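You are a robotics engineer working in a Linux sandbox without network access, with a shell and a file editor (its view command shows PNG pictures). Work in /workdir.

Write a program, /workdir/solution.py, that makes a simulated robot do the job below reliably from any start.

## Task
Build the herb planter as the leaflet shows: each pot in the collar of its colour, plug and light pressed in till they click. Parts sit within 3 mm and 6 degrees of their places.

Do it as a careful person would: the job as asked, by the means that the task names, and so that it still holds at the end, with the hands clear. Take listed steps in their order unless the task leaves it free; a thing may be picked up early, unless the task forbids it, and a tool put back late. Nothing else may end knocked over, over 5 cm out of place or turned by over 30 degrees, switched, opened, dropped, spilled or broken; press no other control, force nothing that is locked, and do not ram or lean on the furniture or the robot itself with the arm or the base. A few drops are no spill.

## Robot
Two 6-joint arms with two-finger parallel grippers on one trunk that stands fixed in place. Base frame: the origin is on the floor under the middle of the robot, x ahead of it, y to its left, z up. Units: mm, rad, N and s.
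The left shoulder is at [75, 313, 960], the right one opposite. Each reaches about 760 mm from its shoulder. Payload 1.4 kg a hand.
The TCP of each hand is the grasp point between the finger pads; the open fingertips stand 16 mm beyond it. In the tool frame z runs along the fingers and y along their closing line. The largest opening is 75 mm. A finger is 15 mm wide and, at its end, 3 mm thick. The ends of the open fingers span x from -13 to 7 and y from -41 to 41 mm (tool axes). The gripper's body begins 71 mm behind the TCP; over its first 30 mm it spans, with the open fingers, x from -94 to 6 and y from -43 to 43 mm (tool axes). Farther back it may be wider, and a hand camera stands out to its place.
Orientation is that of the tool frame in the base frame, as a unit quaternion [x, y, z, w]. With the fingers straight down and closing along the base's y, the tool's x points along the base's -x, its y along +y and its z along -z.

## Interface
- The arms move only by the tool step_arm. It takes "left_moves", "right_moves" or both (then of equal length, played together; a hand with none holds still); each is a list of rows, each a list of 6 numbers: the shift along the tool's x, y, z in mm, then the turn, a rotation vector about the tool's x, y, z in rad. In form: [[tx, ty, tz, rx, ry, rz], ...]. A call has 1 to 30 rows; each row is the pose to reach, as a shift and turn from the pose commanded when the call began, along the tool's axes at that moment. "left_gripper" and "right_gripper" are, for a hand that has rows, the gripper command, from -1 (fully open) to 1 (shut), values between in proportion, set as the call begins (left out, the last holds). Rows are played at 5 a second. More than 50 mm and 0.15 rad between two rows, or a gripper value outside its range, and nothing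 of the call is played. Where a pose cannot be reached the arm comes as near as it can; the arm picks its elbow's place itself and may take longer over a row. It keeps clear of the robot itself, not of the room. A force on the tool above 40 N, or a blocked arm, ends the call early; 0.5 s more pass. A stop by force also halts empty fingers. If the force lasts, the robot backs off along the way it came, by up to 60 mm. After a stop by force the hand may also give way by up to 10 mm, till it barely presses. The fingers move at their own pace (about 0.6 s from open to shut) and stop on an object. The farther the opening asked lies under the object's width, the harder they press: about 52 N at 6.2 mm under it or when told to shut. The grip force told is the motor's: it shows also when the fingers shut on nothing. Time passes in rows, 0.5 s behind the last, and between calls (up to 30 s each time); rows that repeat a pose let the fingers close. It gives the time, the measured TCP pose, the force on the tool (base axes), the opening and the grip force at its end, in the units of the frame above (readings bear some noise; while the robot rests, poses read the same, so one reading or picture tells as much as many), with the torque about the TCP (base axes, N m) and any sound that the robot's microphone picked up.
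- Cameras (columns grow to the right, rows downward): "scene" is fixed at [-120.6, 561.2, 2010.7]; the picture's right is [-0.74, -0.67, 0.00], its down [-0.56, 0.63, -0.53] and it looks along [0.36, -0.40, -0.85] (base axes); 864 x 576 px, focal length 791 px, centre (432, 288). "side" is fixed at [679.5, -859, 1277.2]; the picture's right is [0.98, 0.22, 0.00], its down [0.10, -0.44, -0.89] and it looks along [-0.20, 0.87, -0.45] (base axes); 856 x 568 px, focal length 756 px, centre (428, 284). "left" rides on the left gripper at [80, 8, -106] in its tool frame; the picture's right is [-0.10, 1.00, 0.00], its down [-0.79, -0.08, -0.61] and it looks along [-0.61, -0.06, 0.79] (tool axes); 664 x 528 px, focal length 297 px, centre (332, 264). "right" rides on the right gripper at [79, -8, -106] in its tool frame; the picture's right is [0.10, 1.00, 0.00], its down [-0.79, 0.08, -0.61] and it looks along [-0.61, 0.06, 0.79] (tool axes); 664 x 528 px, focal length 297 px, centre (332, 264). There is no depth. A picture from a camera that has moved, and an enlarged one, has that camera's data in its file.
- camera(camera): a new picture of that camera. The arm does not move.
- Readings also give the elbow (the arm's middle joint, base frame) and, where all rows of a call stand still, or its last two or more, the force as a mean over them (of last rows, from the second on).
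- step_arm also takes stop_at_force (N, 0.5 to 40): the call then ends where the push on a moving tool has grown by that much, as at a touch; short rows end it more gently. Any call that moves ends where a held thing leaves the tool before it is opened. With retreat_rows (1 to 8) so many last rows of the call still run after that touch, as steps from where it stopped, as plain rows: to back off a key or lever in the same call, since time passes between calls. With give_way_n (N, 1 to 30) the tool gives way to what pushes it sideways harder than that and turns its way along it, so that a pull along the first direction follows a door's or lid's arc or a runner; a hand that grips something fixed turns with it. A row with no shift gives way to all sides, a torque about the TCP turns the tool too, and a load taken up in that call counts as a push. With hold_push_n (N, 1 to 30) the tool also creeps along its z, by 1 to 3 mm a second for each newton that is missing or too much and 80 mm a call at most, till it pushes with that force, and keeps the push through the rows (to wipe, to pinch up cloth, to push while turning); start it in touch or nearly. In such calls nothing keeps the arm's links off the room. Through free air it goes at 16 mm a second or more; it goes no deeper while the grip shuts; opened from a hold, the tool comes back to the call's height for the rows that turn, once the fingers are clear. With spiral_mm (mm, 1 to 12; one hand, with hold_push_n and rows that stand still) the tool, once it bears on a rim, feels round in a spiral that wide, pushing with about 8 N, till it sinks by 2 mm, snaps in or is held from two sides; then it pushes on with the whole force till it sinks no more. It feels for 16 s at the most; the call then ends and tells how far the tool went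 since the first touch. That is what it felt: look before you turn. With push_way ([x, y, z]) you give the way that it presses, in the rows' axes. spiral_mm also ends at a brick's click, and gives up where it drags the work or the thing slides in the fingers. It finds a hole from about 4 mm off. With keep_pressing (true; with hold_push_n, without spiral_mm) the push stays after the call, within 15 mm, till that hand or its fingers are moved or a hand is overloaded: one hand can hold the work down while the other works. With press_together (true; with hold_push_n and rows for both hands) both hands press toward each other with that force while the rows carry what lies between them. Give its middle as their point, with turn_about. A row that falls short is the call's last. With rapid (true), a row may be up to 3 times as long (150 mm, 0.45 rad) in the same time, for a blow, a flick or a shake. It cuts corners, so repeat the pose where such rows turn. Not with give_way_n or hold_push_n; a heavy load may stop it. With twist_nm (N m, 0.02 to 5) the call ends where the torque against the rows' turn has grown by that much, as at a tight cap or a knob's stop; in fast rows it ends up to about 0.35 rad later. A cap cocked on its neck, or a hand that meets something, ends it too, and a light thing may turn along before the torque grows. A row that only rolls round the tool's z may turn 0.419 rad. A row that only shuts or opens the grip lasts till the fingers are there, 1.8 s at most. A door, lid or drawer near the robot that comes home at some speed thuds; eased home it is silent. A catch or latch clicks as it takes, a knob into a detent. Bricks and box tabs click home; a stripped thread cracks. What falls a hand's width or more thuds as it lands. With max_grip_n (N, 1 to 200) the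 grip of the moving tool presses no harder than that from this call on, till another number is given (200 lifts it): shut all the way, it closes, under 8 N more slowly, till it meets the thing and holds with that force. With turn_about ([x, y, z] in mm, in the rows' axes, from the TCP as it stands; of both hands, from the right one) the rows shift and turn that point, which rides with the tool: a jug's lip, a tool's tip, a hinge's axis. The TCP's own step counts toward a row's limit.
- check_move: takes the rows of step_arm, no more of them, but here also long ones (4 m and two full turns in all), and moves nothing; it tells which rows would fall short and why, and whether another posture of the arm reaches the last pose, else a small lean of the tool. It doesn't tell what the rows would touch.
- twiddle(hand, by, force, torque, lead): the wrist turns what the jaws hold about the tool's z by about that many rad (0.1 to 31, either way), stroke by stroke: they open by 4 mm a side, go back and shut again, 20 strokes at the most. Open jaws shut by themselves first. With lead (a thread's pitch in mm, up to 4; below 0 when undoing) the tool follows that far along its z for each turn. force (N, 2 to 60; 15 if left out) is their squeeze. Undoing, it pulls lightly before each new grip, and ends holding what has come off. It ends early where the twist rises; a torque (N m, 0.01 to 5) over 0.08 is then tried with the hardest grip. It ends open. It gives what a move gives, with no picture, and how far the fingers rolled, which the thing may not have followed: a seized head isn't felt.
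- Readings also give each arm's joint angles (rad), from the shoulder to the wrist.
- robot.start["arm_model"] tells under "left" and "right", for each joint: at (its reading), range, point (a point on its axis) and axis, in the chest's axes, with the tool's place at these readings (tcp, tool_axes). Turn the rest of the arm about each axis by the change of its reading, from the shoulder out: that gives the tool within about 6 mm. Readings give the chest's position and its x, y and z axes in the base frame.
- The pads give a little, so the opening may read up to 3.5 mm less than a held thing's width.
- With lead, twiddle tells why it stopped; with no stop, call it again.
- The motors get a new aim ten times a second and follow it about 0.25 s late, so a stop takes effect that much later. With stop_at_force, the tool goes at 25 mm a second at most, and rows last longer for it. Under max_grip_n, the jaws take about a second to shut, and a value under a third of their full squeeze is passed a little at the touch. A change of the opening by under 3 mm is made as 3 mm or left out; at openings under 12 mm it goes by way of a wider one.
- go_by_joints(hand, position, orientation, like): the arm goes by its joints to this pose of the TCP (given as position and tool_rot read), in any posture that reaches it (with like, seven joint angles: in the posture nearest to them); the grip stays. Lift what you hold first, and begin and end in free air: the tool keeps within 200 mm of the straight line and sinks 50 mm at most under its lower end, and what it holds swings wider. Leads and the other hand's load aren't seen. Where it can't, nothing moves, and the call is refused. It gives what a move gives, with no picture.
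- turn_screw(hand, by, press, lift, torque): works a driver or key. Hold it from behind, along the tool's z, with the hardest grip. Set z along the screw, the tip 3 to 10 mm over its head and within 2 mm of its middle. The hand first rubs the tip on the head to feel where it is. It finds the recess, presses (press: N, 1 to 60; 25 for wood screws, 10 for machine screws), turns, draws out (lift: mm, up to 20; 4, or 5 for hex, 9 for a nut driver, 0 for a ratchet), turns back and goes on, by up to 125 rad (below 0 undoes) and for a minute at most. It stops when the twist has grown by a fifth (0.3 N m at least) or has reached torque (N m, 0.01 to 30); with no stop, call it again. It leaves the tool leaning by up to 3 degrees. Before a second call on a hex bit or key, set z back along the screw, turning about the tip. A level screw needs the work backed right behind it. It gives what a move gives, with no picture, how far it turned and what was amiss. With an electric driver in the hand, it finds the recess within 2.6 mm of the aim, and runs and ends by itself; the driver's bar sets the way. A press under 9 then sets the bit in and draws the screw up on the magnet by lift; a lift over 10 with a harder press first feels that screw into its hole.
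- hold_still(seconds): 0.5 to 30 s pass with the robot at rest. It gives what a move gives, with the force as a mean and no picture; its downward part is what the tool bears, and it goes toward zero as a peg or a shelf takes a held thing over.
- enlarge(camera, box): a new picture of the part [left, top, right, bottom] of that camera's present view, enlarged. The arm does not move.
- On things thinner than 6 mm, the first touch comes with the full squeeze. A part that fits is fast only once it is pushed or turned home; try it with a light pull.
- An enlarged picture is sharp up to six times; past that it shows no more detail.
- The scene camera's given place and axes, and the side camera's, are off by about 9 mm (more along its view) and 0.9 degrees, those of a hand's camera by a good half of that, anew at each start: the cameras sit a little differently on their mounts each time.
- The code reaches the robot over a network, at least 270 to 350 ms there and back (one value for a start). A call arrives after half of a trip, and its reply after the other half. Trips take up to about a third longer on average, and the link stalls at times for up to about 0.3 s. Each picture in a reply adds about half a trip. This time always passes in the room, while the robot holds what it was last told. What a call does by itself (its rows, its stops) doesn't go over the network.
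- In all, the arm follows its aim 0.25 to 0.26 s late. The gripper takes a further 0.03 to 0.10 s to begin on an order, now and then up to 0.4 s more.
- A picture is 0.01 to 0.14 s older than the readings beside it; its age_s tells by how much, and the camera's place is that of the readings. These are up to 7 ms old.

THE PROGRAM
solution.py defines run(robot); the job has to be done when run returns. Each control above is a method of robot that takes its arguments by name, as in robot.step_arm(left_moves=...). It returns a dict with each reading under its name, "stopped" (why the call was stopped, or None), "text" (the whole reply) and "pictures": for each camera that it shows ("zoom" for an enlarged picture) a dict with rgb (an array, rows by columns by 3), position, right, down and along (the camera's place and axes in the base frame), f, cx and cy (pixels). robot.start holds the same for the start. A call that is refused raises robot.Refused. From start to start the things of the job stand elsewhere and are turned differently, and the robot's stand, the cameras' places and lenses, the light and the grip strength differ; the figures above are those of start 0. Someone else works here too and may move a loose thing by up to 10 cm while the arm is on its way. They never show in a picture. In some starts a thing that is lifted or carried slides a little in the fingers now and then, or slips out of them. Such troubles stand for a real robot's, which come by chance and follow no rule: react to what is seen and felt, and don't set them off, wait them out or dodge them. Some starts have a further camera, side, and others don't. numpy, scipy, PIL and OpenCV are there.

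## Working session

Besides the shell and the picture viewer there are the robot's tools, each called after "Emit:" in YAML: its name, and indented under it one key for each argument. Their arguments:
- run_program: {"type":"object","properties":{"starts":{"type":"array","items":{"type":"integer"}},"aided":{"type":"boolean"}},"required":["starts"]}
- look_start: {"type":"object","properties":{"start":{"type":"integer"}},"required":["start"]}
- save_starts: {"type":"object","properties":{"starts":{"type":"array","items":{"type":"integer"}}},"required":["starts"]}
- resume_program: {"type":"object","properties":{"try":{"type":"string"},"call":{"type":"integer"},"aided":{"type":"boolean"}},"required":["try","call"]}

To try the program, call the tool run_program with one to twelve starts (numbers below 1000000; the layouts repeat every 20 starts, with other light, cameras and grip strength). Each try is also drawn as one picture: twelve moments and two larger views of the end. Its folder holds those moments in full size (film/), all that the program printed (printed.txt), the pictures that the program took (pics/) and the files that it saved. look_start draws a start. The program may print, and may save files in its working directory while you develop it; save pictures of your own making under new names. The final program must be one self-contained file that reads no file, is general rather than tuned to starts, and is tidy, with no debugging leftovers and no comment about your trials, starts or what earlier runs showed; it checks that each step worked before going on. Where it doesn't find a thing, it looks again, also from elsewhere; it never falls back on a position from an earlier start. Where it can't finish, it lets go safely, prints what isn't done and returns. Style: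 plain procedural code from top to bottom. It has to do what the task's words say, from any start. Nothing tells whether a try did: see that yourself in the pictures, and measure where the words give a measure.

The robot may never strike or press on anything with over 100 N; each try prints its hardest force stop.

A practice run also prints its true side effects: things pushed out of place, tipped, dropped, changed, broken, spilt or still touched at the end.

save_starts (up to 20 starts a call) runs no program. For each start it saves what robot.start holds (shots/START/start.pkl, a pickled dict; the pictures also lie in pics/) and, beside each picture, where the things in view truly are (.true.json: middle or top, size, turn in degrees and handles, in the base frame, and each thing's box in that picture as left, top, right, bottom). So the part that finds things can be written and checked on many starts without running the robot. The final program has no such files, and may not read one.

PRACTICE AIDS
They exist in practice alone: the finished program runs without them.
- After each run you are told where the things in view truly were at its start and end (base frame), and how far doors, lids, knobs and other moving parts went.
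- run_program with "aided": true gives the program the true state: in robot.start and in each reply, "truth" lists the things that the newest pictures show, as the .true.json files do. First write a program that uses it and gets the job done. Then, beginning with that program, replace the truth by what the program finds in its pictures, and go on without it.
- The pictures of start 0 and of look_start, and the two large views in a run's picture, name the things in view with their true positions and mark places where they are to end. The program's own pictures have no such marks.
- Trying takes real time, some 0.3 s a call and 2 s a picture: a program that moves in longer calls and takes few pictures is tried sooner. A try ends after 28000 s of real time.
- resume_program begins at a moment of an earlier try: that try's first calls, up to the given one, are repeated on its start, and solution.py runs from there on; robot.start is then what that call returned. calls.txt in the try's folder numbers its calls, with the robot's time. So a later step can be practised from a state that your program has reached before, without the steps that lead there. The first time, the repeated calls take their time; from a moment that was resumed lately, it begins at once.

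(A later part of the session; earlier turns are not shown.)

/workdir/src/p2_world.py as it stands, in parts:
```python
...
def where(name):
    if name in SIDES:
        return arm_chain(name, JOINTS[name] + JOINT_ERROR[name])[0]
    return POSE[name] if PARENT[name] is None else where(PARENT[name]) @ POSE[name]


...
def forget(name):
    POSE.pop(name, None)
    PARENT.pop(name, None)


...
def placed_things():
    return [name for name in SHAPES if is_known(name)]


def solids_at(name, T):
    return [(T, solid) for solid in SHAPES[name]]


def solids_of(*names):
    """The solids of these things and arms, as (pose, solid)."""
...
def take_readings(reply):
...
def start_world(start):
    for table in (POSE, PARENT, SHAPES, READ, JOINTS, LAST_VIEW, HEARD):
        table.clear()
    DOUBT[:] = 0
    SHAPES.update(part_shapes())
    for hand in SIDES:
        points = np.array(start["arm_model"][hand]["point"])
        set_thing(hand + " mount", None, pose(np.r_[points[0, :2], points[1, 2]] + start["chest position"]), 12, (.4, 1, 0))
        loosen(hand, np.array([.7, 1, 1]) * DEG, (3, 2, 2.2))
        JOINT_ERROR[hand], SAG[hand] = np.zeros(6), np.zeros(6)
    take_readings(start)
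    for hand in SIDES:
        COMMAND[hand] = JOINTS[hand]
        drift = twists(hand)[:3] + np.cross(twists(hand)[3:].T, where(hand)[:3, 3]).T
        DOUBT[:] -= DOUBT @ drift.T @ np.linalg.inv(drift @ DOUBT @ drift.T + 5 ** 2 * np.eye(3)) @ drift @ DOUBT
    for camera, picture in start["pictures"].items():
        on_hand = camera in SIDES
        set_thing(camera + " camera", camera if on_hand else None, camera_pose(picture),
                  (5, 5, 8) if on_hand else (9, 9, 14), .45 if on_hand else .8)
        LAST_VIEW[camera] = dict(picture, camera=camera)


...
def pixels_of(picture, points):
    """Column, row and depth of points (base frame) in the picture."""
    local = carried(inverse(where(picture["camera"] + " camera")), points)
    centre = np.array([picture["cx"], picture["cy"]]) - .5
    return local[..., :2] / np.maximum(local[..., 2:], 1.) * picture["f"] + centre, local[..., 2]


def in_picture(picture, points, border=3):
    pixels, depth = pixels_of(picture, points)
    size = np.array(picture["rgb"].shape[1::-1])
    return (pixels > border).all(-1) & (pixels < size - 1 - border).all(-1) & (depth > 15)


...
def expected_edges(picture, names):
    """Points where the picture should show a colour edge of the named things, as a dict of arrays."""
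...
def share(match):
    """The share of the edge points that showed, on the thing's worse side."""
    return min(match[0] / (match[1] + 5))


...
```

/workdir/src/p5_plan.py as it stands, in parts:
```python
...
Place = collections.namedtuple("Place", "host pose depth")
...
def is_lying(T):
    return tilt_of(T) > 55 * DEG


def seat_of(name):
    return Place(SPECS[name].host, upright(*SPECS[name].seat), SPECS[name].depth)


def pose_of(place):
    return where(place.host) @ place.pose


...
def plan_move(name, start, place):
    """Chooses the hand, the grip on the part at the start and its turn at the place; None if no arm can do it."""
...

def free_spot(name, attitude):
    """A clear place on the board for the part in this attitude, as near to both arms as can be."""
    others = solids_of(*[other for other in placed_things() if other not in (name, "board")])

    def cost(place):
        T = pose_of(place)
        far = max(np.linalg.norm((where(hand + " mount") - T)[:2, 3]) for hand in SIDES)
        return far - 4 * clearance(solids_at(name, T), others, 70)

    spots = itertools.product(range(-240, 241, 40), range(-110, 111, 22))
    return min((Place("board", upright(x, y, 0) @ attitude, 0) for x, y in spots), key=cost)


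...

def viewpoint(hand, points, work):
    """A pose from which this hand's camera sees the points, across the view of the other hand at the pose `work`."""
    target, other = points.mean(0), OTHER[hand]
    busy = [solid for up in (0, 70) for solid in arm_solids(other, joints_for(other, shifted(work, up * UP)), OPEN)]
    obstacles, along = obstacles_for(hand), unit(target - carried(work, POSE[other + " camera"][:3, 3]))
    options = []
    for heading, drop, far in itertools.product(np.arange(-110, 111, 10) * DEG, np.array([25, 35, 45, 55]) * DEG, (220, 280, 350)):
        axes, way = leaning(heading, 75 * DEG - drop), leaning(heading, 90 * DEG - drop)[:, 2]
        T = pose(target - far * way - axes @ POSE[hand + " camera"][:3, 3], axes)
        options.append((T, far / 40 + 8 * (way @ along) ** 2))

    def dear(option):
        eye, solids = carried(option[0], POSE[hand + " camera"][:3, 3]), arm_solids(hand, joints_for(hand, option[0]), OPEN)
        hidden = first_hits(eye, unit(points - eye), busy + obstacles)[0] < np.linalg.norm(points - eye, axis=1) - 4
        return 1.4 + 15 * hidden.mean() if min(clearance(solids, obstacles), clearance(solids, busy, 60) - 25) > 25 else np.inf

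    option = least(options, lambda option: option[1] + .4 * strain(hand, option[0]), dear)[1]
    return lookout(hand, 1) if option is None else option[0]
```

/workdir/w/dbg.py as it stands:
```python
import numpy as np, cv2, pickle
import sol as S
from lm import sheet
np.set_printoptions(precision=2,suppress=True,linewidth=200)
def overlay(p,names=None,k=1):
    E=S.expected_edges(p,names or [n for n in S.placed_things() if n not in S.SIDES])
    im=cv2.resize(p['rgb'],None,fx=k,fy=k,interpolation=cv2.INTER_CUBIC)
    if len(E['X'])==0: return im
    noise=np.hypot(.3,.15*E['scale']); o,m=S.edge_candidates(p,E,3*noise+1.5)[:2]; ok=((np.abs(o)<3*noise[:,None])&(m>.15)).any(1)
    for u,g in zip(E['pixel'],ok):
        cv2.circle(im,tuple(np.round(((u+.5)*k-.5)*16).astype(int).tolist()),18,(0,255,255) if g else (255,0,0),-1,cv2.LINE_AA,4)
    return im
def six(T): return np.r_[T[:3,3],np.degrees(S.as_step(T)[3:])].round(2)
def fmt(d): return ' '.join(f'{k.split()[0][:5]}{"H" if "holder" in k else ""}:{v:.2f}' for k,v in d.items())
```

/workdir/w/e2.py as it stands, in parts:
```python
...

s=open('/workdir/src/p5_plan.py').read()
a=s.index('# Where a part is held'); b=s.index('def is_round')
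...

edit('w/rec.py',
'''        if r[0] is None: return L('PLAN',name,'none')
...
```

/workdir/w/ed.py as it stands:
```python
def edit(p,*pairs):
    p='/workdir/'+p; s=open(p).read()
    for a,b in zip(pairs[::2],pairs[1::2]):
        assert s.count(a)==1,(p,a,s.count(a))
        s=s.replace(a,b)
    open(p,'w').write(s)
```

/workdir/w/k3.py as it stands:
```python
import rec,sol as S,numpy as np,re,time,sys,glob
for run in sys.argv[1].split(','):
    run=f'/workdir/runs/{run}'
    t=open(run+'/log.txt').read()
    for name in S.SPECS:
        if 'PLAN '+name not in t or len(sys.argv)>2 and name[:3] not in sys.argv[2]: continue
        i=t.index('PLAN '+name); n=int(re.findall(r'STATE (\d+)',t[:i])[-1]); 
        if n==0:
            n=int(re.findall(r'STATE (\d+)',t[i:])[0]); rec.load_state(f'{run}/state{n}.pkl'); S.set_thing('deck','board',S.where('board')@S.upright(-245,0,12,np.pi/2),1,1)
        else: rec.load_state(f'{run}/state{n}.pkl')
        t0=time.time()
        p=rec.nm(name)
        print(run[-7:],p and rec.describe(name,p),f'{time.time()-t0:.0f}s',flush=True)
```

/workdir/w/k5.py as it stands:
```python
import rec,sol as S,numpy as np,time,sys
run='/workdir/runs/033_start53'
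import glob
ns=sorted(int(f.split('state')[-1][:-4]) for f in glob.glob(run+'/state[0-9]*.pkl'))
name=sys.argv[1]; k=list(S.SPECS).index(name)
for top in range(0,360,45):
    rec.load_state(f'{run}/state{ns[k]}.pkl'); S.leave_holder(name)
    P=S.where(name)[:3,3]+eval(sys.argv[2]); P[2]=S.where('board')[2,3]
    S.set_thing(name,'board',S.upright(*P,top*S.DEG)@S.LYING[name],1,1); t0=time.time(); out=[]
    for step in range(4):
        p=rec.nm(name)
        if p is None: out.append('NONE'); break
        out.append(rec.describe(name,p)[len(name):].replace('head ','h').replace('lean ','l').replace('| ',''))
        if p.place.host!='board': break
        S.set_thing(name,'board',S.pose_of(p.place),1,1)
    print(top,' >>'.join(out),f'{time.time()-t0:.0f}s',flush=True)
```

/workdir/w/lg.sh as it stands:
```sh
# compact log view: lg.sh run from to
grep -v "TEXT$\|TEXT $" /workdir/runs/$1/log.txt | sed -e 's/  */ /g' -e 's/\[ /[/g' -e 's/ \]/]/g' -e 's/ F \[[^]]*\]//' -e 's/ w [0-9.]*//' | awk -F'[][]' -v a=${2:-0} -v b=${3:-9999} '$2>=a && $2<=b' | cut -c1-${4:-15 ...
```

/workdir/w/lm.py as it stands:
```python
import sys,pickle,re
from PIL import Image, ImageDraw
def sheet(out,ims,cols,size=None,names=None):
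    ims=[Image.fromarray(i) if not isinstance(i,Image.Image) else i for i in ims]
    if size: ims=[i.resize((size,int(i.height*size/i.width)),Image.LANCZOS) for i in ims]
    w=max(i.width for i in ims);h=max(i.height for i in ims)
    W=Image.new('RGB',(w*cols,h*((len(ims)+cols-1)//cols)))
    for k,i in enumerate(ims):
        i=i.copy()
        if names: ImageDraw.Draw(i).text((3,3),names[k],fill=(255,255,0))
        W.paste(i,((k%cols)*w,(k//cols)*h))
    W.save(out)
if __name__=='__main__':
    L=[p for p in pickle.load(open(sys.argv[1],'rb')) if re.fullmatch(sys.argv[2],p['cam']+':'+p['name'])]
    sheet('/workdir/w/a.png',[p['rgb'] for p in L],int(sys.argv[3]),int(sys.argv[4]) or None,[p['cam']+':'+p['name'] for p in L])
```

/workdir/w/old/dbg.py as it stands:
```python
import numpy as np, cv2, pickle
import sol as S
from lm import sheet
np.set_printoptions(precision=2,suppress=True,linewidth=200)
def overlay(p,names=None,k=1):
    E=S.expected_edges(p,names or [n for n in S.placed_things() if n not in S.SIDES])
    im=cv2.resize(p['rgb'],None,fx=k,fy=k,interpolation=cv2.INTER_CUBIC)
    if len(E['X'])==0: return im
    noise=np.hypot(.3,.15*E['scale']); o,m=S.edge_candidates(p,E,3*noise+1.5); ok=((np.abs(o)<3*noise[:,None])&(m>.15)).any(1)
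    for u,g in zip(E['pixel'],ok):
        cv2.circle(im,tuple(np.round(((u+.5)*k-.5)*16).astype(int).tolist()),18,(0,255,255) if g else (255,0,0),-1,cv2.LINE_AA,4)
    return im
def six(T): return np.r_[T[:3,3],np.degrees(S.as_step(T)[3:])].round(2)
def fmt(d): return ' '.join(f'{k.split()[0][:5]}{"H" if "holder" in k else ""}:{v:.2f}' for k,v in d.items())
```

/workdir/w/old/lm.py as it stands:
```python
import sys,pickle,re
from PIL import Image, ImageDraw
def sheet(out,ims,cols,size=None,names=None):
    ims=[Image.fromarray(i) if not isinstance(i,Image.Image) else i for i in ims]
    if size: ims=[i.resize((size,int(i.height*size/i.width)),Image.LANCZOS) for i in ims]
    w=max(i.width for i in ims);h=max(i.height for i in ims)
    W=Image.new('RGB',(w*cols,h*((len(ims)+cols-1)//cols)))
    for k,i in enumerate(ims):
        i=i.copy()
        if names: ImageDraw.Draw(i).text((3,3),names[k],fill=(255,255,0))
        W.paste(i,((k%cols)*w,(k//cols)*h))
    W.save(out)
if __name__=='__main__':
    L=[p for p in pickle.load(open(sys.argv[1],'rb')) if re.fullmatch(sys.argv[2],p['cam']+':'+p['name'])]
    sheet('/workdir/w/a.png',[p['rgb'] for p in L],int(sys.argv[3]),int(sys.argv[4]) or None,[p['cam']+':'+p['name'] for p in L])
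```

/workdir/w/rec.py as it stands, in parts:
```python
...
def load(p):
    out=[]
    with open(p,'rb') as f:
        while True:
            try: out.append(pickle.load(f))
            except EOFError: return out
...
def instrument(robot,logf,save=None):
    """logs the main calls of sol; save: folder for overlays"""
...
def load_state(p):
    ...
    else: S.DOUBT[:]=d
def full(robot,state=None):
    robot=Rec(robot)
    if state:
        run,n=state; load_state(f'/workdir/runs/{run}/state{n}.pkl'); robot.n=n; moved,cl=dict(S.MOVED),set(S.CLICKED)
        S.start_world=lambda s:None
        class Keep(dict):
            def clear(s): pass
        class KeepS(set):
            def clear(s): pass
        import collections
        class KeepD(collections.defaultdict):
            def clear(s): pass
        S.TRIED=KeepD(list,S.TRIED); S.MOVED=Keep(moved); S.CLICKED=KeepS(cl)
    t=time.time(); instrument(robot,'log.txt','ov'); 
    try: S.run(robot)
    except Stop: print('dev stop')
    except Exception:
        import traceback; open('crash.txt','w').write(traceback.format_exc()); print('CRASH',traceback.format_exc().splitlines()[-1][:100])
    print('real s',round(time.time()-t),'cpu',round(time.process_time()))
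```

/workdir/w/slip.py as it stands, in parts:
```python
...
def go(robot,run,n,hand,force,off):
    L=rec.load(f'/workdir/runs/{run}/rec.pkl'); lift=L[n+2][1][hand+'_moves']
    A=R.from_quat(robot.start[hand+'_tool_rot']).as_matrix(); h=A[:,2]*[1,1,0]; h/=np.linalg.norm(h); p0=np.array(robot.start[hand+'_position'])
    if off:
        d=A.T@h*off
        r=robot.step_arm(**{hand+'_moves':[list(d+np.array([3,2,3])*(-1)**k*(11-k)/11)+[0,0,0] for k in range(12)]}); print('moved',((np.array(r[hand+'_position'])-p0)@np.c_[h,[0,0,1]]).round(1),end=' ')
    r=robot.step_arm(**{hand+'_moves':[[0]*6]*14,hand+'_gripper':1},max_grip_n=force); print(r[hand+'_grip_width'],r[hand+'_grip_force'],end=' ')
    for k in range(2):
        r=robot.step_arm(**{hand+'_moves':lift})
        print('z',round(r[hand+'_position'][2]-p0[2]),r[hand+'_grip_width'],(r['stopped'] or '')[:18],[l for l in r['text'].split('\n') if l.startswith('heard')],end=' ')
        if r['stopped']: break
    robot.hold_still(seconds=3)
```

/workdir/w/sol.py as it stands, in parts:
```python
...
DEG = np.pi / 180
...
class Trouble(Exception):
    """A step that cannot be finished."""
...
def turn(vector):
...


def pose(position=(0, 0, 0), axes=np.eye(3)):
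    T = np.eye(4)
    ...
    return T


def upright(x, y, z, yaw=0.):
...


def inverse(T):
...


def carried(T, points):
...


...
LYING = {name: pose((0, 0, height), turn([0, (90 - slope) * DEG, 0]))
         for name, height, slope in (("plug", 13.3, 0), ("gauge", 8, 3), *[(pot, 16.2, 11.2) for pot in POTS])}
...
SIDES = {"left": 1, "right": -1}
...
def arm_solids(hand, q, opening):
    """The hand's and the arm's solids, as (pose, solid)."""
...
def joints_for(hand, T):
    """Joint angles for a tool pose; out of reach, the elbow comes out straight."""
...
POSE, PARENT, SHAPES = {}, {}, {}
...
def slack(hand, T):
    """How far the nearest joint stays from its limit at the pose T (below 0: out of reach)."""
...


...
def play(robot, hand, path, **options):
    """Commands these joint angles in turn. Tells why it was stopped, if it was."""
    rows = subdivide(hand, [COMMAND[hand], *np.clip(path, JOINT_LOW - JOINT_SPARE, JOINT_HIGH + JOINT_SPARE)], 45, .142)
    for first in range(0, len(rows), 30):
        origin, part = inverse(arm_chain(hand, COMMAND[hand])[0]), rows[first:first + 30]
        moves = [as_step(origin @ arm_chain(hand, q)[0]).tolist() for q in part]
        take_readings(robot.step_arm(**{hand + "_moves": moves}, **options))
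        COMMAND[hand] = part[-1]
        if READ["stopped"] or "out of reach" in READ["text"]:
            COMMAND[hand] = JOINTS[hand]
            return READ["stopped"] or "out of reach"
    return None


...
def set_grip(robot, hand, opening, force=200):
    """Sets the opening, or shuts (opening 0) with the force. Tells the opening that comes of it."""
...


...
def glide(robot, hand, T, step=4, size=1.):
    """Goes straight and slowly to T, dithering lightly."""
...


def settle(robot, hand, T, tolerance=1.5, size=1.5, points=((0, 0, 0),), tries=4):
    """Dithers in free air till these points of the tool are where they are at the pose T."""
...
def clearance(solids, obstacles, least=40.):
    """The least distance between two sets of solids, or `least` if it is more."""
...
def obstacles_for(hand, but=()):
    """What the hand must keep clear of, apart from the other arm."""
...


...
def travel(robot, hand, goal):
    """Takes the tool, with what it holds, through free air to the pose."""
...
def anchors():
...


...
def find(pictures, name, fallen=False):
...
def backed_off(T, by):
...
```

```bash
cd /workdir/w; python - <<'EOF'
from ed import edit
s=open('/workdir/src/p5_plan.py').read()
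a=s.index('def free_spot'); b=s.index('def viewpoint')
s=s[:a]+'''def free_spots(name, attitude):
    """Clear places along the board for the part in this attitude, the roomiest and nearest to both arms first."""
    others, spots = solids_of(*[other for other in placed_things() if other not in (name, "board")]), []
    for x, y in itertools.product(range(-240, 241, 60), range(-110, 1, 22)):
        place = Place("board", upright(x, y, 0) @ attitude, 0)
        room = clearance(solids_at(name, pose_of(place)), others, 70)
        far = max(np.linalg.norm((where(hand + " mount") - pose_of(place))[:2, 3]) for hand in SIDES)
        if room > 15:
            spots.append((far - 4 * room, x, place))
    spots.sort(key=lambda spot: spot[0])
    return [place for k, (_, x, place) in enumerate(spots) if all(x != better[1] for better in spots[:k])]


def next_move(name):
    """Plans to seat the part or, failing that, to stand it between the arms, or to lay it so that it can be stood up."""
    start, stands = where(name), free_spots(name, np.eye(4))

    def onward(T):
        plan = plan_move(name, T, seat_of(name))
        for stand in stands:
            plan = plan or plan_move(name, pose_of(stand), seat_of(name)) and plan_move(name, T, stand)
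        return plan

    plan = onward(start)
    for heading in np.array([0, 180, -40, 220]) * DEG if is_lying(start) else ():
        for stop in () if plan else free_spots(name, upright(0, 0, 0, heading) @ LYING[name]):
            laying = not plan and plan_move(name, start, stop)
            if laying and onward(pose_of(stop)):
                plan = laying
    if not plan:
        raise Trouble(f"neither hand can take the {name}")
    return plan


'''+s[b:]
open('/workdir/src/p5_plan.py','w').write(s)
EOF
sh mk.sh; (python k5.py "gauge" "[-70,-10,0]" > o1.txt 2>&1 &  python k5.py "plug" "[0,0,0]" > o2.txt 2>&1; wait); cat o1.txt o2.txt
```

```text
0 NONE 25s
45  left at -9 h-23 l8 top 45 h-7 l23 top -90 to board >> right at -7 h90 l32 top -90 h-0 l55 to deck 24s
90  left at -9 h-90 l17 top 90 h-37 l70 to deck 0s
135  left at -8 h-45 l17 top 135 h-51 l22 top 90 to board >> right at -8 h-90 l17 top 90 h-0 l70 to deck 113s
180  left at -8 h0 l17 top 180 h-51 l22 top 90 to board >> right at -8 h-90 l17 top 90 h-0 l70 to deck 114s
225  left at -8 h45 l17 top -135 h-51 l22 top 90 to board >> right at -8 h-90 l17 top 90 h-0 l70 to deck 123s
270  left at -9 h-90 l13 top -90 h-60 l15 top -90 to board >> right at -8 h90 l32 top -90 h-0 l55 to deck 26s
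315  left at -9 h-45 l13 top -45 h-60 l15 top -90 to board >> right at -8 h90 l32 top -90 h-0 l55 to deck 24s
0 NONE 31s
45 NONE 32s
90  right at -9 h0 l8 top 90 h-175 l0 top -90 to board >> right at -8 h90 l35 top -90 h-0 l55 to deck 84s
135 NONE 30s
180  right at -8 h0 l20 top 180 h90 l20 top -90 to board >> right at -8 h90 l35 top -90 h-0 l55 to deck 85s
225 NONE 34s
270  right at -9 h-0 l8 top -90 h-175 l0 top -90 to board >> right at -8 h90 l35 top -90 h-0 l55 to deck 90s
315 NONE 33s
```

```bash
cd /workdir; sed -n '/^def plan_move/,/^def viewpoint/p' src/p5_plan.py; ps aux | grep -c "k5.py"
```

```text
def plan_move(name, start, place):
    """Chooses the hand, the grip on the part at the start and its turn at the place; None if no arm can do it."""
    spec, goal, plans = SPECS[name], pose_of(place), []
    headings = [90 * DEG] if name == "light" else np.arange(0, 360, 7.5) * DEG
    leans = np.r_[-110:-59:10, 60:111:10] if is_lying(goal) else np.arange(10, 76 if is_lying(start) else 66, 5)
    for hand, hold, lean in itertools.product(SIDES, spec.holds, leans * DEG):
        def reach(T, grip):
            tool = T @ grip
            if tool[2, 2] > -.3 or abs(tool[2, 1]) > .4:
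                return np.inf
            above = min(slack(hand, shifted(tool, (spec.depth + 25) * UP)), slack(hand, backed_off(tool, 45)))
            return strain(hand, tool) + 2.5 * np.arccos(-tool[2, 2]) + 20 * tool[2, 1] ** 2 if above > 0 else np.inf

        def taking(grip):
            again = sum(3 * np.exp(-((start @ grip - T)[:3, :3] ** 2).sum() / .25) for T in TRIED[name, hand])
            return again + crowding(hand, start @ grip, spec.width + 18, solids_at(name, start), obstacles_for(hand, [name]))

        def leaving(T, grip):
            part = solids_at(name, T) + solids_of(place.host)
            return crowding(hand, T @ grip, spec.width + 7, part, obstacles_for(hand, [name, place.host]))

        grips = [grip_on(hold, heading, lean) for heading in headings]
        if is_round(name):
            cost, grip = least(grips, lambda g: reach(start, g), taking)
            more, spin = least(headings if cost < np.inf else [], lambda s: reach(goal @ upright(0, 0, 0, s), grip),
                               lambda s: leaving(goal @ upright(0, 0, 0, s), grip))
        else:
            cost, grip = least(grips, lambda g: reach(start, g) + reach(goal, g), lambda g: taking(g) + leaving(goal, g))
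            more, spin = abs(hold[0]) / 40, 0.
        if cost + more < np.inf:
            plans.append((cost + more, Plan(hand, grip, place._replace(pose=place.pose @ upright(0, 0, 0, spin)))))
    return min(plans, key=lambda plan: plan[0])[1] if plans else None


def free_spots(name, attitude):
    """Clear places along the board for the part in this attitude, the roomiest and nearest to both arms first."""
    others, spots = solids_of(*[other for other in placed_things() if other not in (name, "board")]), []
    for x, y in itertools.product(range(-240, 241, 60), range(-110, 1, 22)):
        place = Place("board", upright(x, y, 0) @ attitude, 0)
        room = clearance(solids_at(name, pose_of(place)), others, 70)
        far = max(np.linalg.norm((where(hand + " mount") - pose_of(place))[:2, 3]) for hand in SIDES)
        if room > 15:
            spots.append((far - 4 * room, x, place))
    spots.sort(key=lambda spot: spot[0])
    return [place for k, (_, x, place) in enumerate(spots) if all(x != better[1] for better in spots[:k])]


def next_move(name):
    """Plans to seat the part or, failing that, to stand it between the arms, or to lay it so that it can be stood up."""
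    start, stands = where(name), free_spots(name, np.eye(4))

    def onward(T):
        plan = plan_move(name, T, seat_of(name))
        for stand in stands:
            plan = plan or plan_move(name, pose_of(stand), seat_of(name)) and plan_move(name, T, stand)
        return plan

    plan = onward(start)
    for heading in np.array([0, 180, -40, 220]) * DEG if is_lying(start) else ():
        for stop in () if plan else free_spots(name, upright(0, 0, 0, heading) @ LYING[name]):
            laying = not plan and plan_move(name, start, stop)
            if laying and onward(pose_of(stop)):
                plan = laying
    if not plan:
        raise Trouble(f"neither hand can take the {name}")
    return plan


def viewpoint(hand, points, work):
1
```

```bash
cd /workdir/w; python - <<'EOF'
from ed import edit
s=open('/workdir/src/p5_plan.py').read()
a=s.index('def next_move'); b=s.index('def viewpoint')
s=s[:a]+'''def first_move(name, start, stops):
    """Plans the first move of a way to the seat: straight there, or else by one place each of some lists of stops."""
    plan = plan_move(name, start, seat_of(name))
    if plan:
        return plan
    for k, places in enumerate(stops):
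        for place in places:
            plan = plan_move(name, start, place)
            if plan and first_move(name, pose_of(place), stops[:k]):
                return plan
    return None


def next_move(name):
    """Plans to seat the part, or else to stand it between the arms, or else to lay it so that it can be stood up."""
    headings = np.array([0, 180, -40, 220]) * DEG if is_lying(where(name)) else []
    lying = [place for heading in headings for place in free_spots(name, upright(0, 0, 0, heading) @ LYING[name])[:6]]
    plan = first_move(name, where(name), [free_spots(name, np.eye(4))[:4], lying])
    if not plan:
        raise Trouble(f"neither hand can take the {name}")
    return plan


'''+s[b:]
open('/workdir/src/p5_plan.py','w').write(s)
EOF
sh mk.sh; (python k5.py "thyme pot" "[0,0,0]" > o1.txt 2>&1 &  python k3.py 033_start53,033_start54,033_start58 > o2.txt 2>&1; wait); cat o1.txt; grep -v "pot\|plug\|light" o2.txt
cat > f1.py <<'EOF'
import sys,rec,sol as S,numpy as np,time,cv2
from dbg import six,overlay
np.set_printoptions(precision=1,suppress=True,linewidth=200)
run,n,name=sys.argv[1],int(sys.argv[2]),sys.argv[3]
L=rec.load(f'/workdir/runs/{run}/rec.pkl'); rec.load_state(f'/workdir/runs/{run}/state{n}.pkl'); P=[]
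for m,k,r in L[n+1:]:
    if m=='step_arm':
        if P: break
        S.take_readings(r)
    else: P.append(dict(r['pictures']['zoom' if m=='enlarge' else k['camera']],camera=k['camera']))
if S.PARENT.get(name) in S.SIDES: S.forget(name)
P=P[:5]
for p in P: S.fit([p],S.anchors(),4)
f=S.fit
def fit(pics,names,*a):
    b=six(S.where(name)); r=f(pics,names,*a); T=S.where(name); print(b[:3],'->',T[:3,3],T[:3,2].round(2)*100,r[name].sum(1),'%.2f'%S.share(r[name])); return r
S.fit=fit; t=time.time(); print(S.find(P,name,True),time.time()-t)
ims=[]
for p in P:
    px=S.pixels_of(p,S.where(name)[:3,3])[0].astype(int)
    if S.in_picture(p,S.where(name)[:3,3]):
        p['edges']=S.expected_edges(p,[name]); im=p['rgb'].copy(); im=cv2.resize(im,None,fx=3,fy=3,interpolation=cv2.INTER_CUBIC)
        for q in p['edges']['pixel']: cv2.circle(im,tuple(int(v) for v in (q+.5)*3),1,(0,255,255),-1)
        im=cv2.copyMakeBorder(im,200,200,200,200,0); ims.append(im[px[1]*3:px[1]*3+400,px[0]*3:px[0]*3+400])
cv2.imwrite('a.png',np.hstack(ims)[...,::-1])
EOF
python f1.py 033_start56 223 "thyme pot"
```

```text
0  left at -9 h0 l11 top -0 h-56 l13 top -90 to board >> right at -7 h81 l34 top -90 h52 l45 to deck 3s
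45  left at -9 h-135 l9 top 45 h-30 l70 to deck 1s
90  left at -9 h-90 l9 top 90 h-30 l70 to deck 1s
135  left at -6 h-45 l44 top 135 h-38 l35 to board >> right at -2 h38 l35 h44 l35 to deck 6s
180  left at -9 h180 l21 top 180 h-126 l26 top -90 to board >> left at -8 h90 l9 top -90 h-30 l70 to deck 3s
225  left at -7 h45 l34 top -135 h-37 l45 to deck 1s
270  left at -9 h52 l11 top -90 h-30 l70 to deck 1s
315  left at -9 h135 l9 top -45 h-30 l70 to deck 1s
start53 deck left at -66 | head 30 lean 40 | head -60 lean 40 to trough 3s
start53 gauge left at -0 | head -0 lean 35 | head -38 lean 35 to board 7s
start54 deck left at -67 | head 23 lean 45 | head -67 lean 45 to trough 2s
start54 gauge left at -0 | head 0 lean 35 | head -37 lean 35 to board 5s
start58 deck left at -67 | head 22 lean 45 | head -67 lean 45 to trough 2s
start58 gauge left at -0 | head 0 lean 34 | head -38 lean 35 to board 6s
[398.3 313.1 761.4] -> [398.3 313.1 761.4] [  0.  -0. 100.] [ 14 111  46] 0.10
[593.8 -19.6 761.2] -> [593.8 -19.5 761.2] [  0.  -0. 100.] [0. 0. 0.] 0.00
[434.3 316.2 761.4] -> [434.3 316.2 761.4] [  0.  -0. 100.] [ 13 112  58] 0.08
[395.4 304.1 777.6] -> [388.2 301.8 775.6] [94. 30. 19.] [67 93  9] 0.61
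[392.3 310.1 777.6] -> [388.1 301.9 775.6] [94. 30. 19.] [67 92 10] 0.63
[446.3 313.2 777.6] -> [446.3 313.2 777.6] [-98. -10.  20.] [ 17 106  41] 0.11
[443.3 322.2 777.6] -> [443.3 322.2 777.6] [-93. -30.  20.] [ 22 103  37] 0.19
[392.4 298.1 777.6] -> [388.2 301.8 775.8] [94. 30. 18.] [67 91  7] 0.65
[440.3 307.2 777.6] -> [440.3 307.2 777.6] [-98.  10.  20.] [ 15 104  37] 0.06
True 2.178175926208496
```

View /workdir/w/a.png

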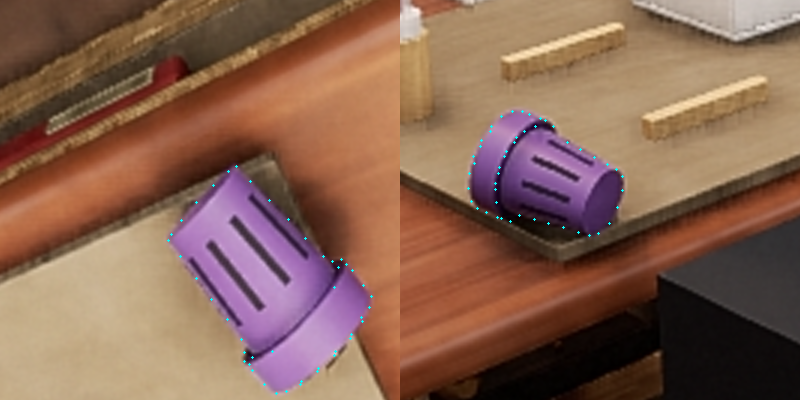

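```bash
cd /workdir; cat > solution.py <<'EOF'
import sys; sys.path.insert(0,'/workdir/w')
import rec
def run(robot): rec.full(robot,('033_start56',223))
EOF
```

```text
(no output)
```

Emit:
resume_program:
  try: "033_start56"
  call: 223

```text
start 56: the program ran to its end; ended at 1463 s after 409 calls; force stops 0; side effects: none; picture: runs/038_start56/film.png
truly, at the start (base frame, mm): pot deck middle [550.0, 175.0, 780.0], turned 0.0 degrees; basil net pot middle [430.0, -400.0, 791.0], turned -90.0 degrees; thyme net pot middle [425.0, 280.0, 791.0], turned -90.0 degrees; chive net pot middle [430.0, -315.0, 791.0], turned -90.0 degrees; parsley net pot middle [510.0, 280.0, 791.0], turned -90.0 degrees; water gauge middle [585.0, 280.0, 806.0], turned -90.0 degrees; filler plug middle [505.0, -320.0, 772.0], turned -90.0 degrees; planter light middle [597.0, -360.0, 851.0], turned -90.0 degrees
truly, at the end (base frame, mm): pot deck middle [580.0, -69.0, 830.0], turned -90.0 degrees; basil net pot middle [580.0, 55.0, 822.0], turned 18.0 degrees; thyme net pot middle [580.0, -10.0, 822.0], turned -161.0 degrees; chive net pot middle [580.0, -75.0, 822.0], turned -38.0 degrees; parsley net pot middle [580.0, -139.0, 822.0], turned -107.0 degrees; water gauge middle [601.0, -202.0, 831.0], turned -149.0 degrees; filler plug middle [559.0, -202.0, 835.0], turned -81.0 degrees; planter light middle [604.0, -70.0, 887.0], turned -90.0 degrees
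truly, parts that move: hand coffee mill crank turns from 0 (shut) to 360 (open) degrees: 0 at the start, 0 to 0 on the way, 0 at the end; nutcracker lever turns from -95 (shut) to 0 (open) degrees: -95 at the start, -95 to -95 on the way, -95 at the end
[632] The planter is built.
real s 1372 cpu 130
```

```bash
cd /workdir; grep -h "PLAN\|PRINT\|FIND\|STOCK" runs/038_start56/log.txt | cut -c1-150; sh w/lg.sh 038_start56 223 345 130 | grep -v "travel\|glide" | head -70
```

```text
[257] STOCK done: ['deck', 'parsl', 'chive']
[257] PLAN thyme pot left at 3 | head 30 lean 40 | head -38 lean 40 to deck t 82
[317] STOCK done: ['deck', 'parsl', 'chive', 'thyme']
[317] PLAN basil pot right at -6 | head -52 lean 50 | head 52 lean 50 to deck t 250
[377] STOCK done: ['deck', 'parsl', 'chive', 'thyme', 'basil']
[377] PLAN gauge left at -1 | head -7 lean 34 | head -37 lean 35 to board t 448
[426] STOCK done: ['deck', 'parsl', 'chive', 'thyme', 'basil']
[426] PLAN gauge right at 5 | head 30 lean 35 | head -1 lean 35 to deck t 573
[493] STOCK done: ['deck', 'parsl', 'chive', 'thyme', 'basil', 'gauge']
[493] PLAN plug right at -1 | head -8 lean 35 | head -0 lean 35 to deck t 788
[557] STOCK done: ['deck', 'parsl', 'chive', 'thyme', 'basil', 'gauge', 'plug']
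[557] PLAN light right at -0 | head -0 lean 62 | head -0 lean 60 to trough t 1057
[630] STOCK done: ['deck', 'parsl', 'chive', 'thyme', 'basil', 'gauge', 'plug', 'light']
[632] PRINT The planter is built.
[223] STATE 223
[224] grip l (0, 7) 50.0 6.2
[228] settle l miss [0.1 0.4 -0.5] 
[232] fit leriscsi tro:1/2/0 dL [0.6 -0.4 0.7] dR [2.5 -0.2 -1.4]
[234] settle l miss [1.7 1.4 -0.3] 
[238] fit leriscsi tro:0/4/1 dL [-0.8 -0.7 0.] dR [-1. -0.8 -1.]
[243] fit leriscsi tro:4/7/1 dL [0.9 1.3 -0.7] dR [0.1 0.1 -0.]
[245] grip l (68.9,) 69.2 0.1
[250] fit leriscsi tro:51/57/0 dL [-0.9 -0.5 0.5] dR [1.2 0.2 -0.2]
[257] fit sc tro:70/70/0 
[257] fit sc tro:95/95/0 
[257] fit le tro:92/110/1 dL [-1.3 0.1 1.1]
[257] fit ri tro:92/118/0 dR [-2.7 -0.7 0.6]
[257] fit si tro:58/108/3 
[257] STOCK done: ['deck', 'parsl', 'chive']
[257] PLAN thyme pot left at 3 | head 30 lean 40 | head -38 lean 40 to deck t 82
[258] grip l (68.9,) 69.2 0.1
[261] fit lesc dec:0/0/0 thy:214/226/3 at [432. 280.3 760.4 0. -0.2 -89.9] dL [0.3 -0.1 -0.1]
[265] settle l miss [-1.1 0. 0.] 
[267] fit lesc dec:0/0/0 thy:153/172/10 at [432. 280. 760.2 0. -0.2 -89.9] dL [-0.1 -0.1 -0.5]
[271] settle l miss [-0.6 0.7 -0.3] 
[272] fit le dec:0/0/0 thy:176/195/13 at [431.9 280.1 760.2 0. -0.2 -89.9] dL [0.4 -0.8 -0.3]
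[274] settle l miss [0. 0.3 0.3] 
[275] grip l (0, 7) 50.0 5.9
[277] settle l miss [-1.9 0.4 -2.6] inhand [3. -5.7 63. -132.4 76.3 48.2] 
[279] fit lesc dec:0/0/0 thy:192/209/15 inhand [3.3 -5.9 62.5 -132.5 76.4 48.2] dL [0.4 -0.2 0.4]
[283] settle l miss [1.9 1. 1.2] off [-2.8 0.2 71.2 -0.1 0.2 0.1] 
[287] fit leriscsi dec:922/1010/0 thy:345/410/21 off [-2.3 -1.4 68.9 -0.6 0.5 0.2] dL [2.5 0.2 1.] dR [2.4 -0.7 0.1]
[289] settle l miss [-0.9 -0.3 1.5] off [0.6 0.1 52.5 0. 0.1 0.2] 
[293] fit leriscsi dec:864/957/0 thy:364/445/24 off [0. 0.5 52.5 0.1 0.2 0.3] dL [-0.6 -0.1 0.9] dR [0.8 0. 0.2]
[298] fit leriscsi dec:772/863/0 thy:273/337/20 off [-0.6 1.6 31.3 0.4 0.4 -0.] dL [-0.1 1.2 -0.1] dR [-0.5 -1. -0.2]
[303] fit leriscsi dec:631/718/0 thy:147/196/21 off [0.7 0.2 0.1 -0. 0. -0.2] dL [0.1 -0.1 0.4] dR [0.1 0.1 0.]
[305] grip l (57.9,) 57.6 0.1
[310] fit leriscsi dec:689/757/0 thy:320/378/38 off [0.2 0.5 0. -0.2 -0.1 -0.2] dL [1.2 -0.4 0.9] dR [0.1 0.1 0.1]
[310] STATE 310
[317] fit sc tro:68/68/0 
[317] fit sc tro:95/95/0 
[317] fit le tro:106/138/1 dL [-0.6 0.7 -1.4]
[317] fit ri tro:70/94/0 dR [-1.4 0.8 0.]
[317] fit si tro:45/94/3 
[317] STOCK done: ['deck', 'parsl', 'chive', 'thyme']
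[317] PLAN basil pot right at -6 | head -52 lean 50 | head 52 lean 50 to deck t 250
[318] grip r (68.9,) 69.2 0.1
[321] fit risc dec:0/0/0 bas:285/300/6 at [437.2 -400.6 760.7 0.1 -0.2 -89.9] dR [0.1 1.2 0.5]
[326] settle r miss [-0.1 -0.2 -0.1] 
[328] fit risc dec:0/0/0 bas:199/213/6 at [437.2 -400.9 760.6 0.1 -0.2 -89.9] dR [0.7 0.7 -0.5]
[330] settle r miss [0.1 -0.6 0.8] 
[331] fit ri dec:0/0/0 bas:157/194/15 at [437.1 -401. 760.5 0. -0.3 -89.9] dR [0.3 -0.4 0.2]
[333] settle r miss [-0.7 0.1 -0.] 
[334] grip r (0, 7) 50.0 6.0
[336] settle r miss [-2.9 0.5 -2.5] inhand [-5.6 -5.7 61.1 -42.2 124.5 19.7] 
[338] fit risc dec:0/0/0 bas:189/222/11 inhand [-6.5 -5.1 61.8 -42. 124.1 19.9] dR [-0.1 0.5 -0.2]
[343] settle r miss [-0.9 0.5 2.4] off [-0.6 0.5 72.4 -0. 0.1 0.1] 
```

```bash
cd /workdir/w; python - <<'EOF'
from ed import edit
edit('w/rec.py',"def full(robot,state=None):\n","""def drops(robot,prob,L):
    rng=np.random.default_rng(int(abs(robot.start['pictures']['scene']['position'][0])*1000)); f=S.pick_up; done=set()
    def g(robot,hand,name,grip):
        f(robot,hand,name,grip)
        if name in done or name not in S.LYING: return
        done.add(name)
        if rng.random()>prob.get(name,prob['pot']): return
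        B=S.where('board'); W=S.where(name); obst=S.obstacles_for(hand)
        for k in range(300):
            a=rng.uniform(0,2*np.pi); tilt=rng.uniform(38,48)*S.DEG; p=(S.inverse(B)@W)[:3,3]+np.r_[rng.uniform(-1,1,2)*(30+k/2),0]
            p[2]=24
            if not(-100<p[1]<60 and abs(p[0])<350): continue
            P=S.pose(S.carried(B,p),S.turn([tilt*np.cos(a),tilt*np.sin(a),0])@W[:3,:3]); T=P@S.inverse(S.POSE[name])
            if S.slack(hand,T)>.1 and T[2,2]<-.4 and S.clearance(S.arm_solids(hand,S.joints_for(hand,T),75),obst)>14 and S.clearance(S.solids_at(name,P),S.solids_of(*[n for n in S.placed_things() if n not in(name,'board')]))>20: break
        else: return
        S.travel(robot,hand,T); S.settle(robot,hand,T,5); S.set_grip(robot,hand,75); S.glide(robot,hand,S.backed_off(T,50))
        L('DROP',name,P[:3,3].round(),P[:3,2].round(2)); raise S.Trouble('dev drop '+name[:3])
    S.pick_up=g
def full(robot,state=None,drop=None):
""","""    t=time.time(); instrument(robot,'log.txt','ov'); 
""","""    t=time.time(); L=instrument(robot,'log.txt','ov')[0]
    if drop: drops(robot,drop,L)
""")
EOF
cd /workdir; cat > solution.py <<'EOF'
import sys; sys.path.insert(0,'/workdir/w')
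import rec
def run(robot): rec.full(robot,None,{'pot':.6,'gauge':.5,'plug':.4})
EOF
cd w; python -c "import rec"
```

```text
(no output)
```

Emit:
run_program:
  starts: [70,71,72,73,74,75]

```text
start 70: the program ran to its end; ended at 1737 s after 688 calls; force stops 0; side effects: none; picture: runs/039_start70/film.png
truly, at the start (base frame, mm): pot deck middle [550.0, 175.0, 780.0], turned 0.0 degrees; basil net pot middle [430.0, -400.0, 791.0], turned -90.0 degrees; thyme net pot middle [425.0, 280.0, 791.0], turned -90.0 degrees; chive net pot middle [430.0, -315.0, 791.0], turned -90.0 degrees; parsley net pot middle [510.0, 280.0, 791.0], turned -90.0 degrees; water gauge middle [585.0, 280.0, 806.0], turned -90.0 degrees; filler plug middle [505.0, -320.0, 772.0], turned -90.0 degrees; planter light middle [597.0, -360.0, 851.0], turned -90.0 degrees
truly, at the end (base frame, mm): pot deck middle [576.0, -71.0, 830.0], turned -92.0 degrees; basil net pot middle [580.0, 54.0, 822.0], turned -62.0 degrees; thyme net pot middle [578.0, -11.0, 822.0], turned -165.0 degrees; chive net pot middle [576.0, -75.0, 822.0], turned -56.0 degrees; parsley net pot middle [574.0, -140.0, 822.0], turned -107.0 degrees; water gauge middle [593.0, -204.0, 831.0], turned 110.0 degrees; filler plug middle [552.0, -203.0, 835.0], turned -84.0 degrees; planter light middle [602.0, -71.0, 887.0], turned -92.0 degrees
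truly, parts that move: nutcracker lever turns from -95 (shut) to 0 (open) degrees: -95 at the start, -95 to -95 on the way, -95 at the end; cherry stoner plunger slides from 0 (shut) to 34 (open) mm: -0 at the start, -0 to -0 on the way, -0 at the end
[174] Trouble: dev drop chi
[456] Trouble: dev drop gau
[688] The planter is built.
real s 2283 cpu 220

start 71: the program ran to its end; ended at 2024 s after 810 calls; force stops 0; side effects: none; picture: runs/039_start71/film.png
truly, at the start (base frame, mm): pot deck middle [550.0, 175.0, 780.0], turned 0.0 degrees; basil net pot middle [430.0, -400.0, 791.0], turned -90.0 degrees; thyme net pot middle [425.0, 280.0, 791.0], turned -90.0 degrees; chive net pot middle [430.0, -315.0, 791.0], turned -90.0 degrees; parsley net pot middle [510.0, 280.0, 791.0], turned -90.0 degrees; water gauge middle [585.0, 280.0, 806.0], turned -90.0 degrees; filler plug middle [505.0, -320.0, 772.0], turned -90.0 degrees; planter light middle [597.0, -360.0, 851.0], turned -90.0 degrees
truly, at the end (base frame, mm): pot deck middle [580.0, -69.0, 830.0], turned -90.0 degrees; basil net pot middle [580.0, 56.0, 822.0], turned 10.0 degrees; thyme net pot middle [581.0, -9.0, 822.0], turned 148.0 degrees; chive net pot middle [580.0, -74.0, 822.0], turned -37.0 degrees; parsley net pot middle [580.0, -138.0, 822.0], turned -109.0 degrees; water gauge middle [601.0, -202.0, 831.0], turned -148.0 degrees; filler plug middle [560.0, -202.0, 835.0], turned -91.0 degrees; planter light middle [605.0, -70.0, 887.0], turned -90.0 degrees
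truly, parts that move: nutcracker lever turns from -95 (shut) to 0 (open) degrees: -95 at the start, -95 to -95 on the way, -95 at the end
[140] Trouble: dev drop par
[345] Trouble: dev drop thy
[476] Trouble: the basil pot is not where it was
[810] The planter is built.
real s 2681 cpu 249

start 72: the program ran to its end; ended at 2047 s after 804 calls; force stops 0; side effects: none; picture: runs/039_start72/film.png
truly, at the start (base frame, mm): pot deck middle [550.0, 175.0, 780.0], turned 0.0 degrees; basil net pot middle [430.0, -400.0, 791.0], turned -90.0 degrees; thyme net pot middle [425.0, 280.0, 791.0], turned -90.0 degrees; chive net pot middle [430.0, -315.0, 791.0], turned -90.0 degrees; parsley net pot middle [510.0, 280.0, 791.0], turned -90.0 degrees; water gauge middle [585.0, 280.0, 806.0], turned -90.0 degrees; filler plug middle [505.0, -320.0, 772.0], turned -90.0 degrees; planter light middle [597.0, -360.0, 851.0], turned -90.0 degrees; planter board middle [550.0, -70.0, 778.0], turned -90.0 degrees; herb trough middle [590.0, -70.0, 796.0], turned -90.0 degrees
truly, at the end (base frame, mm): pot deck middle [580.0, -70.0, 830.0], turned -90.0 degrees; basil net pot middle [580.0, 54.0, 822.0], turned -140.0 degrees; thyme net pot middle [579.0, -10.0, 822.0], turned -165.0 degrees; chive net pot middle [581.0, -75.0, 822.0], turned 82.0 degrees; parsley net pot middle [581.0, -141.0, 822.0], turned -113.0 degrees; water gauge middle [601.0, -203.0, 831.0], turned 10.0 degrees; filler plug middle [560.0, -203.0, 835.0], turned -76.0 degrees; planter light middle [605.0, -70.0, 887.0], turned -90.0 degrees
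truly, parts that move: nutcracker lever turns from -95 (shut) to 0 (open) degrees: -95 at the start, -95 to -95 on the way, -95 at the end; cherry stoner plunger slides from 0 (shut) to 34 (open) mm: -0 at the start, -0 to -0 on the way, -0 at the end
[179] Trouble: dev drop chi
[209] Trouble: not found: plug
[277] Trouble: the chive pot is not where it was
[426] Trouble: dev drop bas
[804] The planter is built.
real s 2609 cpu 271

start 73: the program ran to its end; ended at 1247 s after 500 calls; force stops 0; side effects: hp chive on the floor; picture: runs/039_start73/film.png
truly, at the start (base frame, mm): pot deck middle [550.0, 175.0, 780.0], turned 0.0 degrees; basil net pot middle [430.0, -400.0, 791.0], turned -90.0 degrees; thyme net pot middle [425.0, 280.0, 791.0], turned -90.0 degrees; chive net pot middle [430.0, -315.0, 791.0], turned -90.0 degrees; parsley net pot middle [510.0, 280.0, 791.0], turned -90.0 degrees; water gauge middle [585.0, 280.0, 806.0], turned -90.0 degrees; filler plug middle [505.0, -320.0, 772.0], turned -90.0 degrees; planter light middle [597.0, -360.0, 851.0], turned -90.0 degrees; planter board middle [550.0, -70.0, 778.0], turned -90.0 degrees; herb trough middle [590.0, -70.0, 796.0], turned -90.0 degrees
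truly, at the end (base frame, mm): pot deck middle [578.0, -69.0, 830.0], turned -89.0 degrees; basil net pot middle [430.0, -400.0, 791.0], turned -90.0 degrees; thyme net pot middle [425.0, 280.0, 791.0], turned -90.0 degrees; chive net pot middle [-140.0, -295.0, 22.0], turned 59.0 degrees; parsley net pot middle [580.0, -139.0, 822.0], turned -83.0 degrees; water gauge middle [585.0, 280.0, 806.0], turned -90.0 degrees; filler plug middle [505.0, -320.0, 772.0], turned -90.0 degrees; planter light middle [597.0, -360.0, 851.0], turned -90.0 degrees
[111] Trouble: dev drop par
[148] Trouble: the left arm fell short: out of reach
[321] Trouble: dev drop chi
[368] Trouble: the left arm fell short: stopped in row 15 (left hand): the held thing left the tool; the commanded pose is now the measured one
[500] Not done: chive pot, thyme pot, basil pot, gauge, plug, light
real s 1438 cpu 193

start 74: the program ran to its end; ended at 374 s after 152 calls; force stops 0; side effects: none; picture: runs/039_start74/film.png
truly, at the start (base frame, mm): pot deck middle [550.0, 175.0, 780.0], turned 0.0 degrees; basil net pot middle [430.0, -400.0, 791.0], turned -90.0 degrees; thyme net pot middle [425.0, 280.0, 791.0], turned -90.0 degrees; chive net pot middle [430.0, -315.0, 791.0], turned -90.0 degrees; parsley net pot middle [510.0, 280.0, 791.0], turned -90.0 degrees; water gauge middle [585.0, 280.0, 806.0], turned -90.0 degrees; filler plug middle [505.0, -320.0, 772.0], turned -90.0 degrees; planter light middle [597.0, -360.0, 851.0], turned -90.0 degrees
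truly, at the end (base frame, mm): pot deck middle [580.0, -71.0, 830.0], turned -90.0 degrees; basil net pot middle [430.0, -400.0, 791.0], turned -90.0 degrees; thyme net pot middle [425.0, 280.0, 791.0], turned -90.0 degrees; chive net pot middle [430.0, -315.0, 791.0], turned -90.0 degrees; parsley net pot middle [551.0, 247.0, 783.0], turned -123.0 degrees; water gauge middle [585.0, 280.0, 806.0], turned -90.0 degrees; filler plug middle [505.0, -320.0, 772.0], turned -90.0 degrees; planter light middle [597.0, -360.0, 851.0], turned -90.0 degrees
[106] Trouble: dev drop par
[122] Trouble: neither hand can take the parsley pot
[129] Trouble: neither hand can take the parsley pot
[136] Trouble: neither hand can take the parsley pot
[152] Not done: parsley pot, chive pot, thyme pot, basil pot, gauge, plug, light
real s 431 cpu 62

start 75: the program ran to its end; ended at 578 s after 255 calls; force stops 0; side effects: none; picture: runs/039_start75/film.png
truly, at the start (base frame, mm): pot deck middle [550.0, 175.0, 780.0], turned 0.0 degrees; basil net pot middle [430.0, -400.0, 791.0], turned -90.0 degrees; thyme net pot middle [425.0, 280.0, 791.0], turned -90.0 degrees; chive net pot middle [430.0, -315.0, 791.0], turned -90.0 degrees; parsley net pot middle [510.0, 280.0, 791.0], turned -90.0 degrees; water gauge middle [585.0, 280.0, 806.0], turned -90.0 degrees; filler plug middle [505.0, -320.0, 772.0], turned -90.0 degrees; planter light middle [597.0, -360.0, 851.0], turned -90.0 degrees
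truly, at the end (base frame, mm): pot deck middle [577.0, -69.0, 830.0], turned -91.0 degrees; basil net pot middle [430.0, -400.0, 791.0], turned -90.0 degrees; thyme net pot middle [422.0, 280.0, 791.0], turned -90.0 degrees; chive net pot middle [430.0, -315.0, 791.0], turned -90.0 degrees; parsley net pot middle [636.0, 356.0, 772.0], turned -41.0 degrees; water gauge middle [585.0, 280.0, 806.0], turned -90.0 degrees; filler plug middle [505.0, -320.0, 772.0], turned -90.0 degrees; planter light middle [597.0, -360.0, 851.0], turned -90.0 degrees
[111] Trouble: the left arm fell short: stopped in row 7 (left hand): the held thing left the tool; the commanded pose is now the measured one
[141] Trouble: not found: parsley pot
[169] Trouble: not found: parsley pot
[197] Trouble: not found: parsley pot
[255] Not done: parsley pot, chive pot, thyme pot, basil pot, gauge, plug, light
real s 725 cpu 129
```

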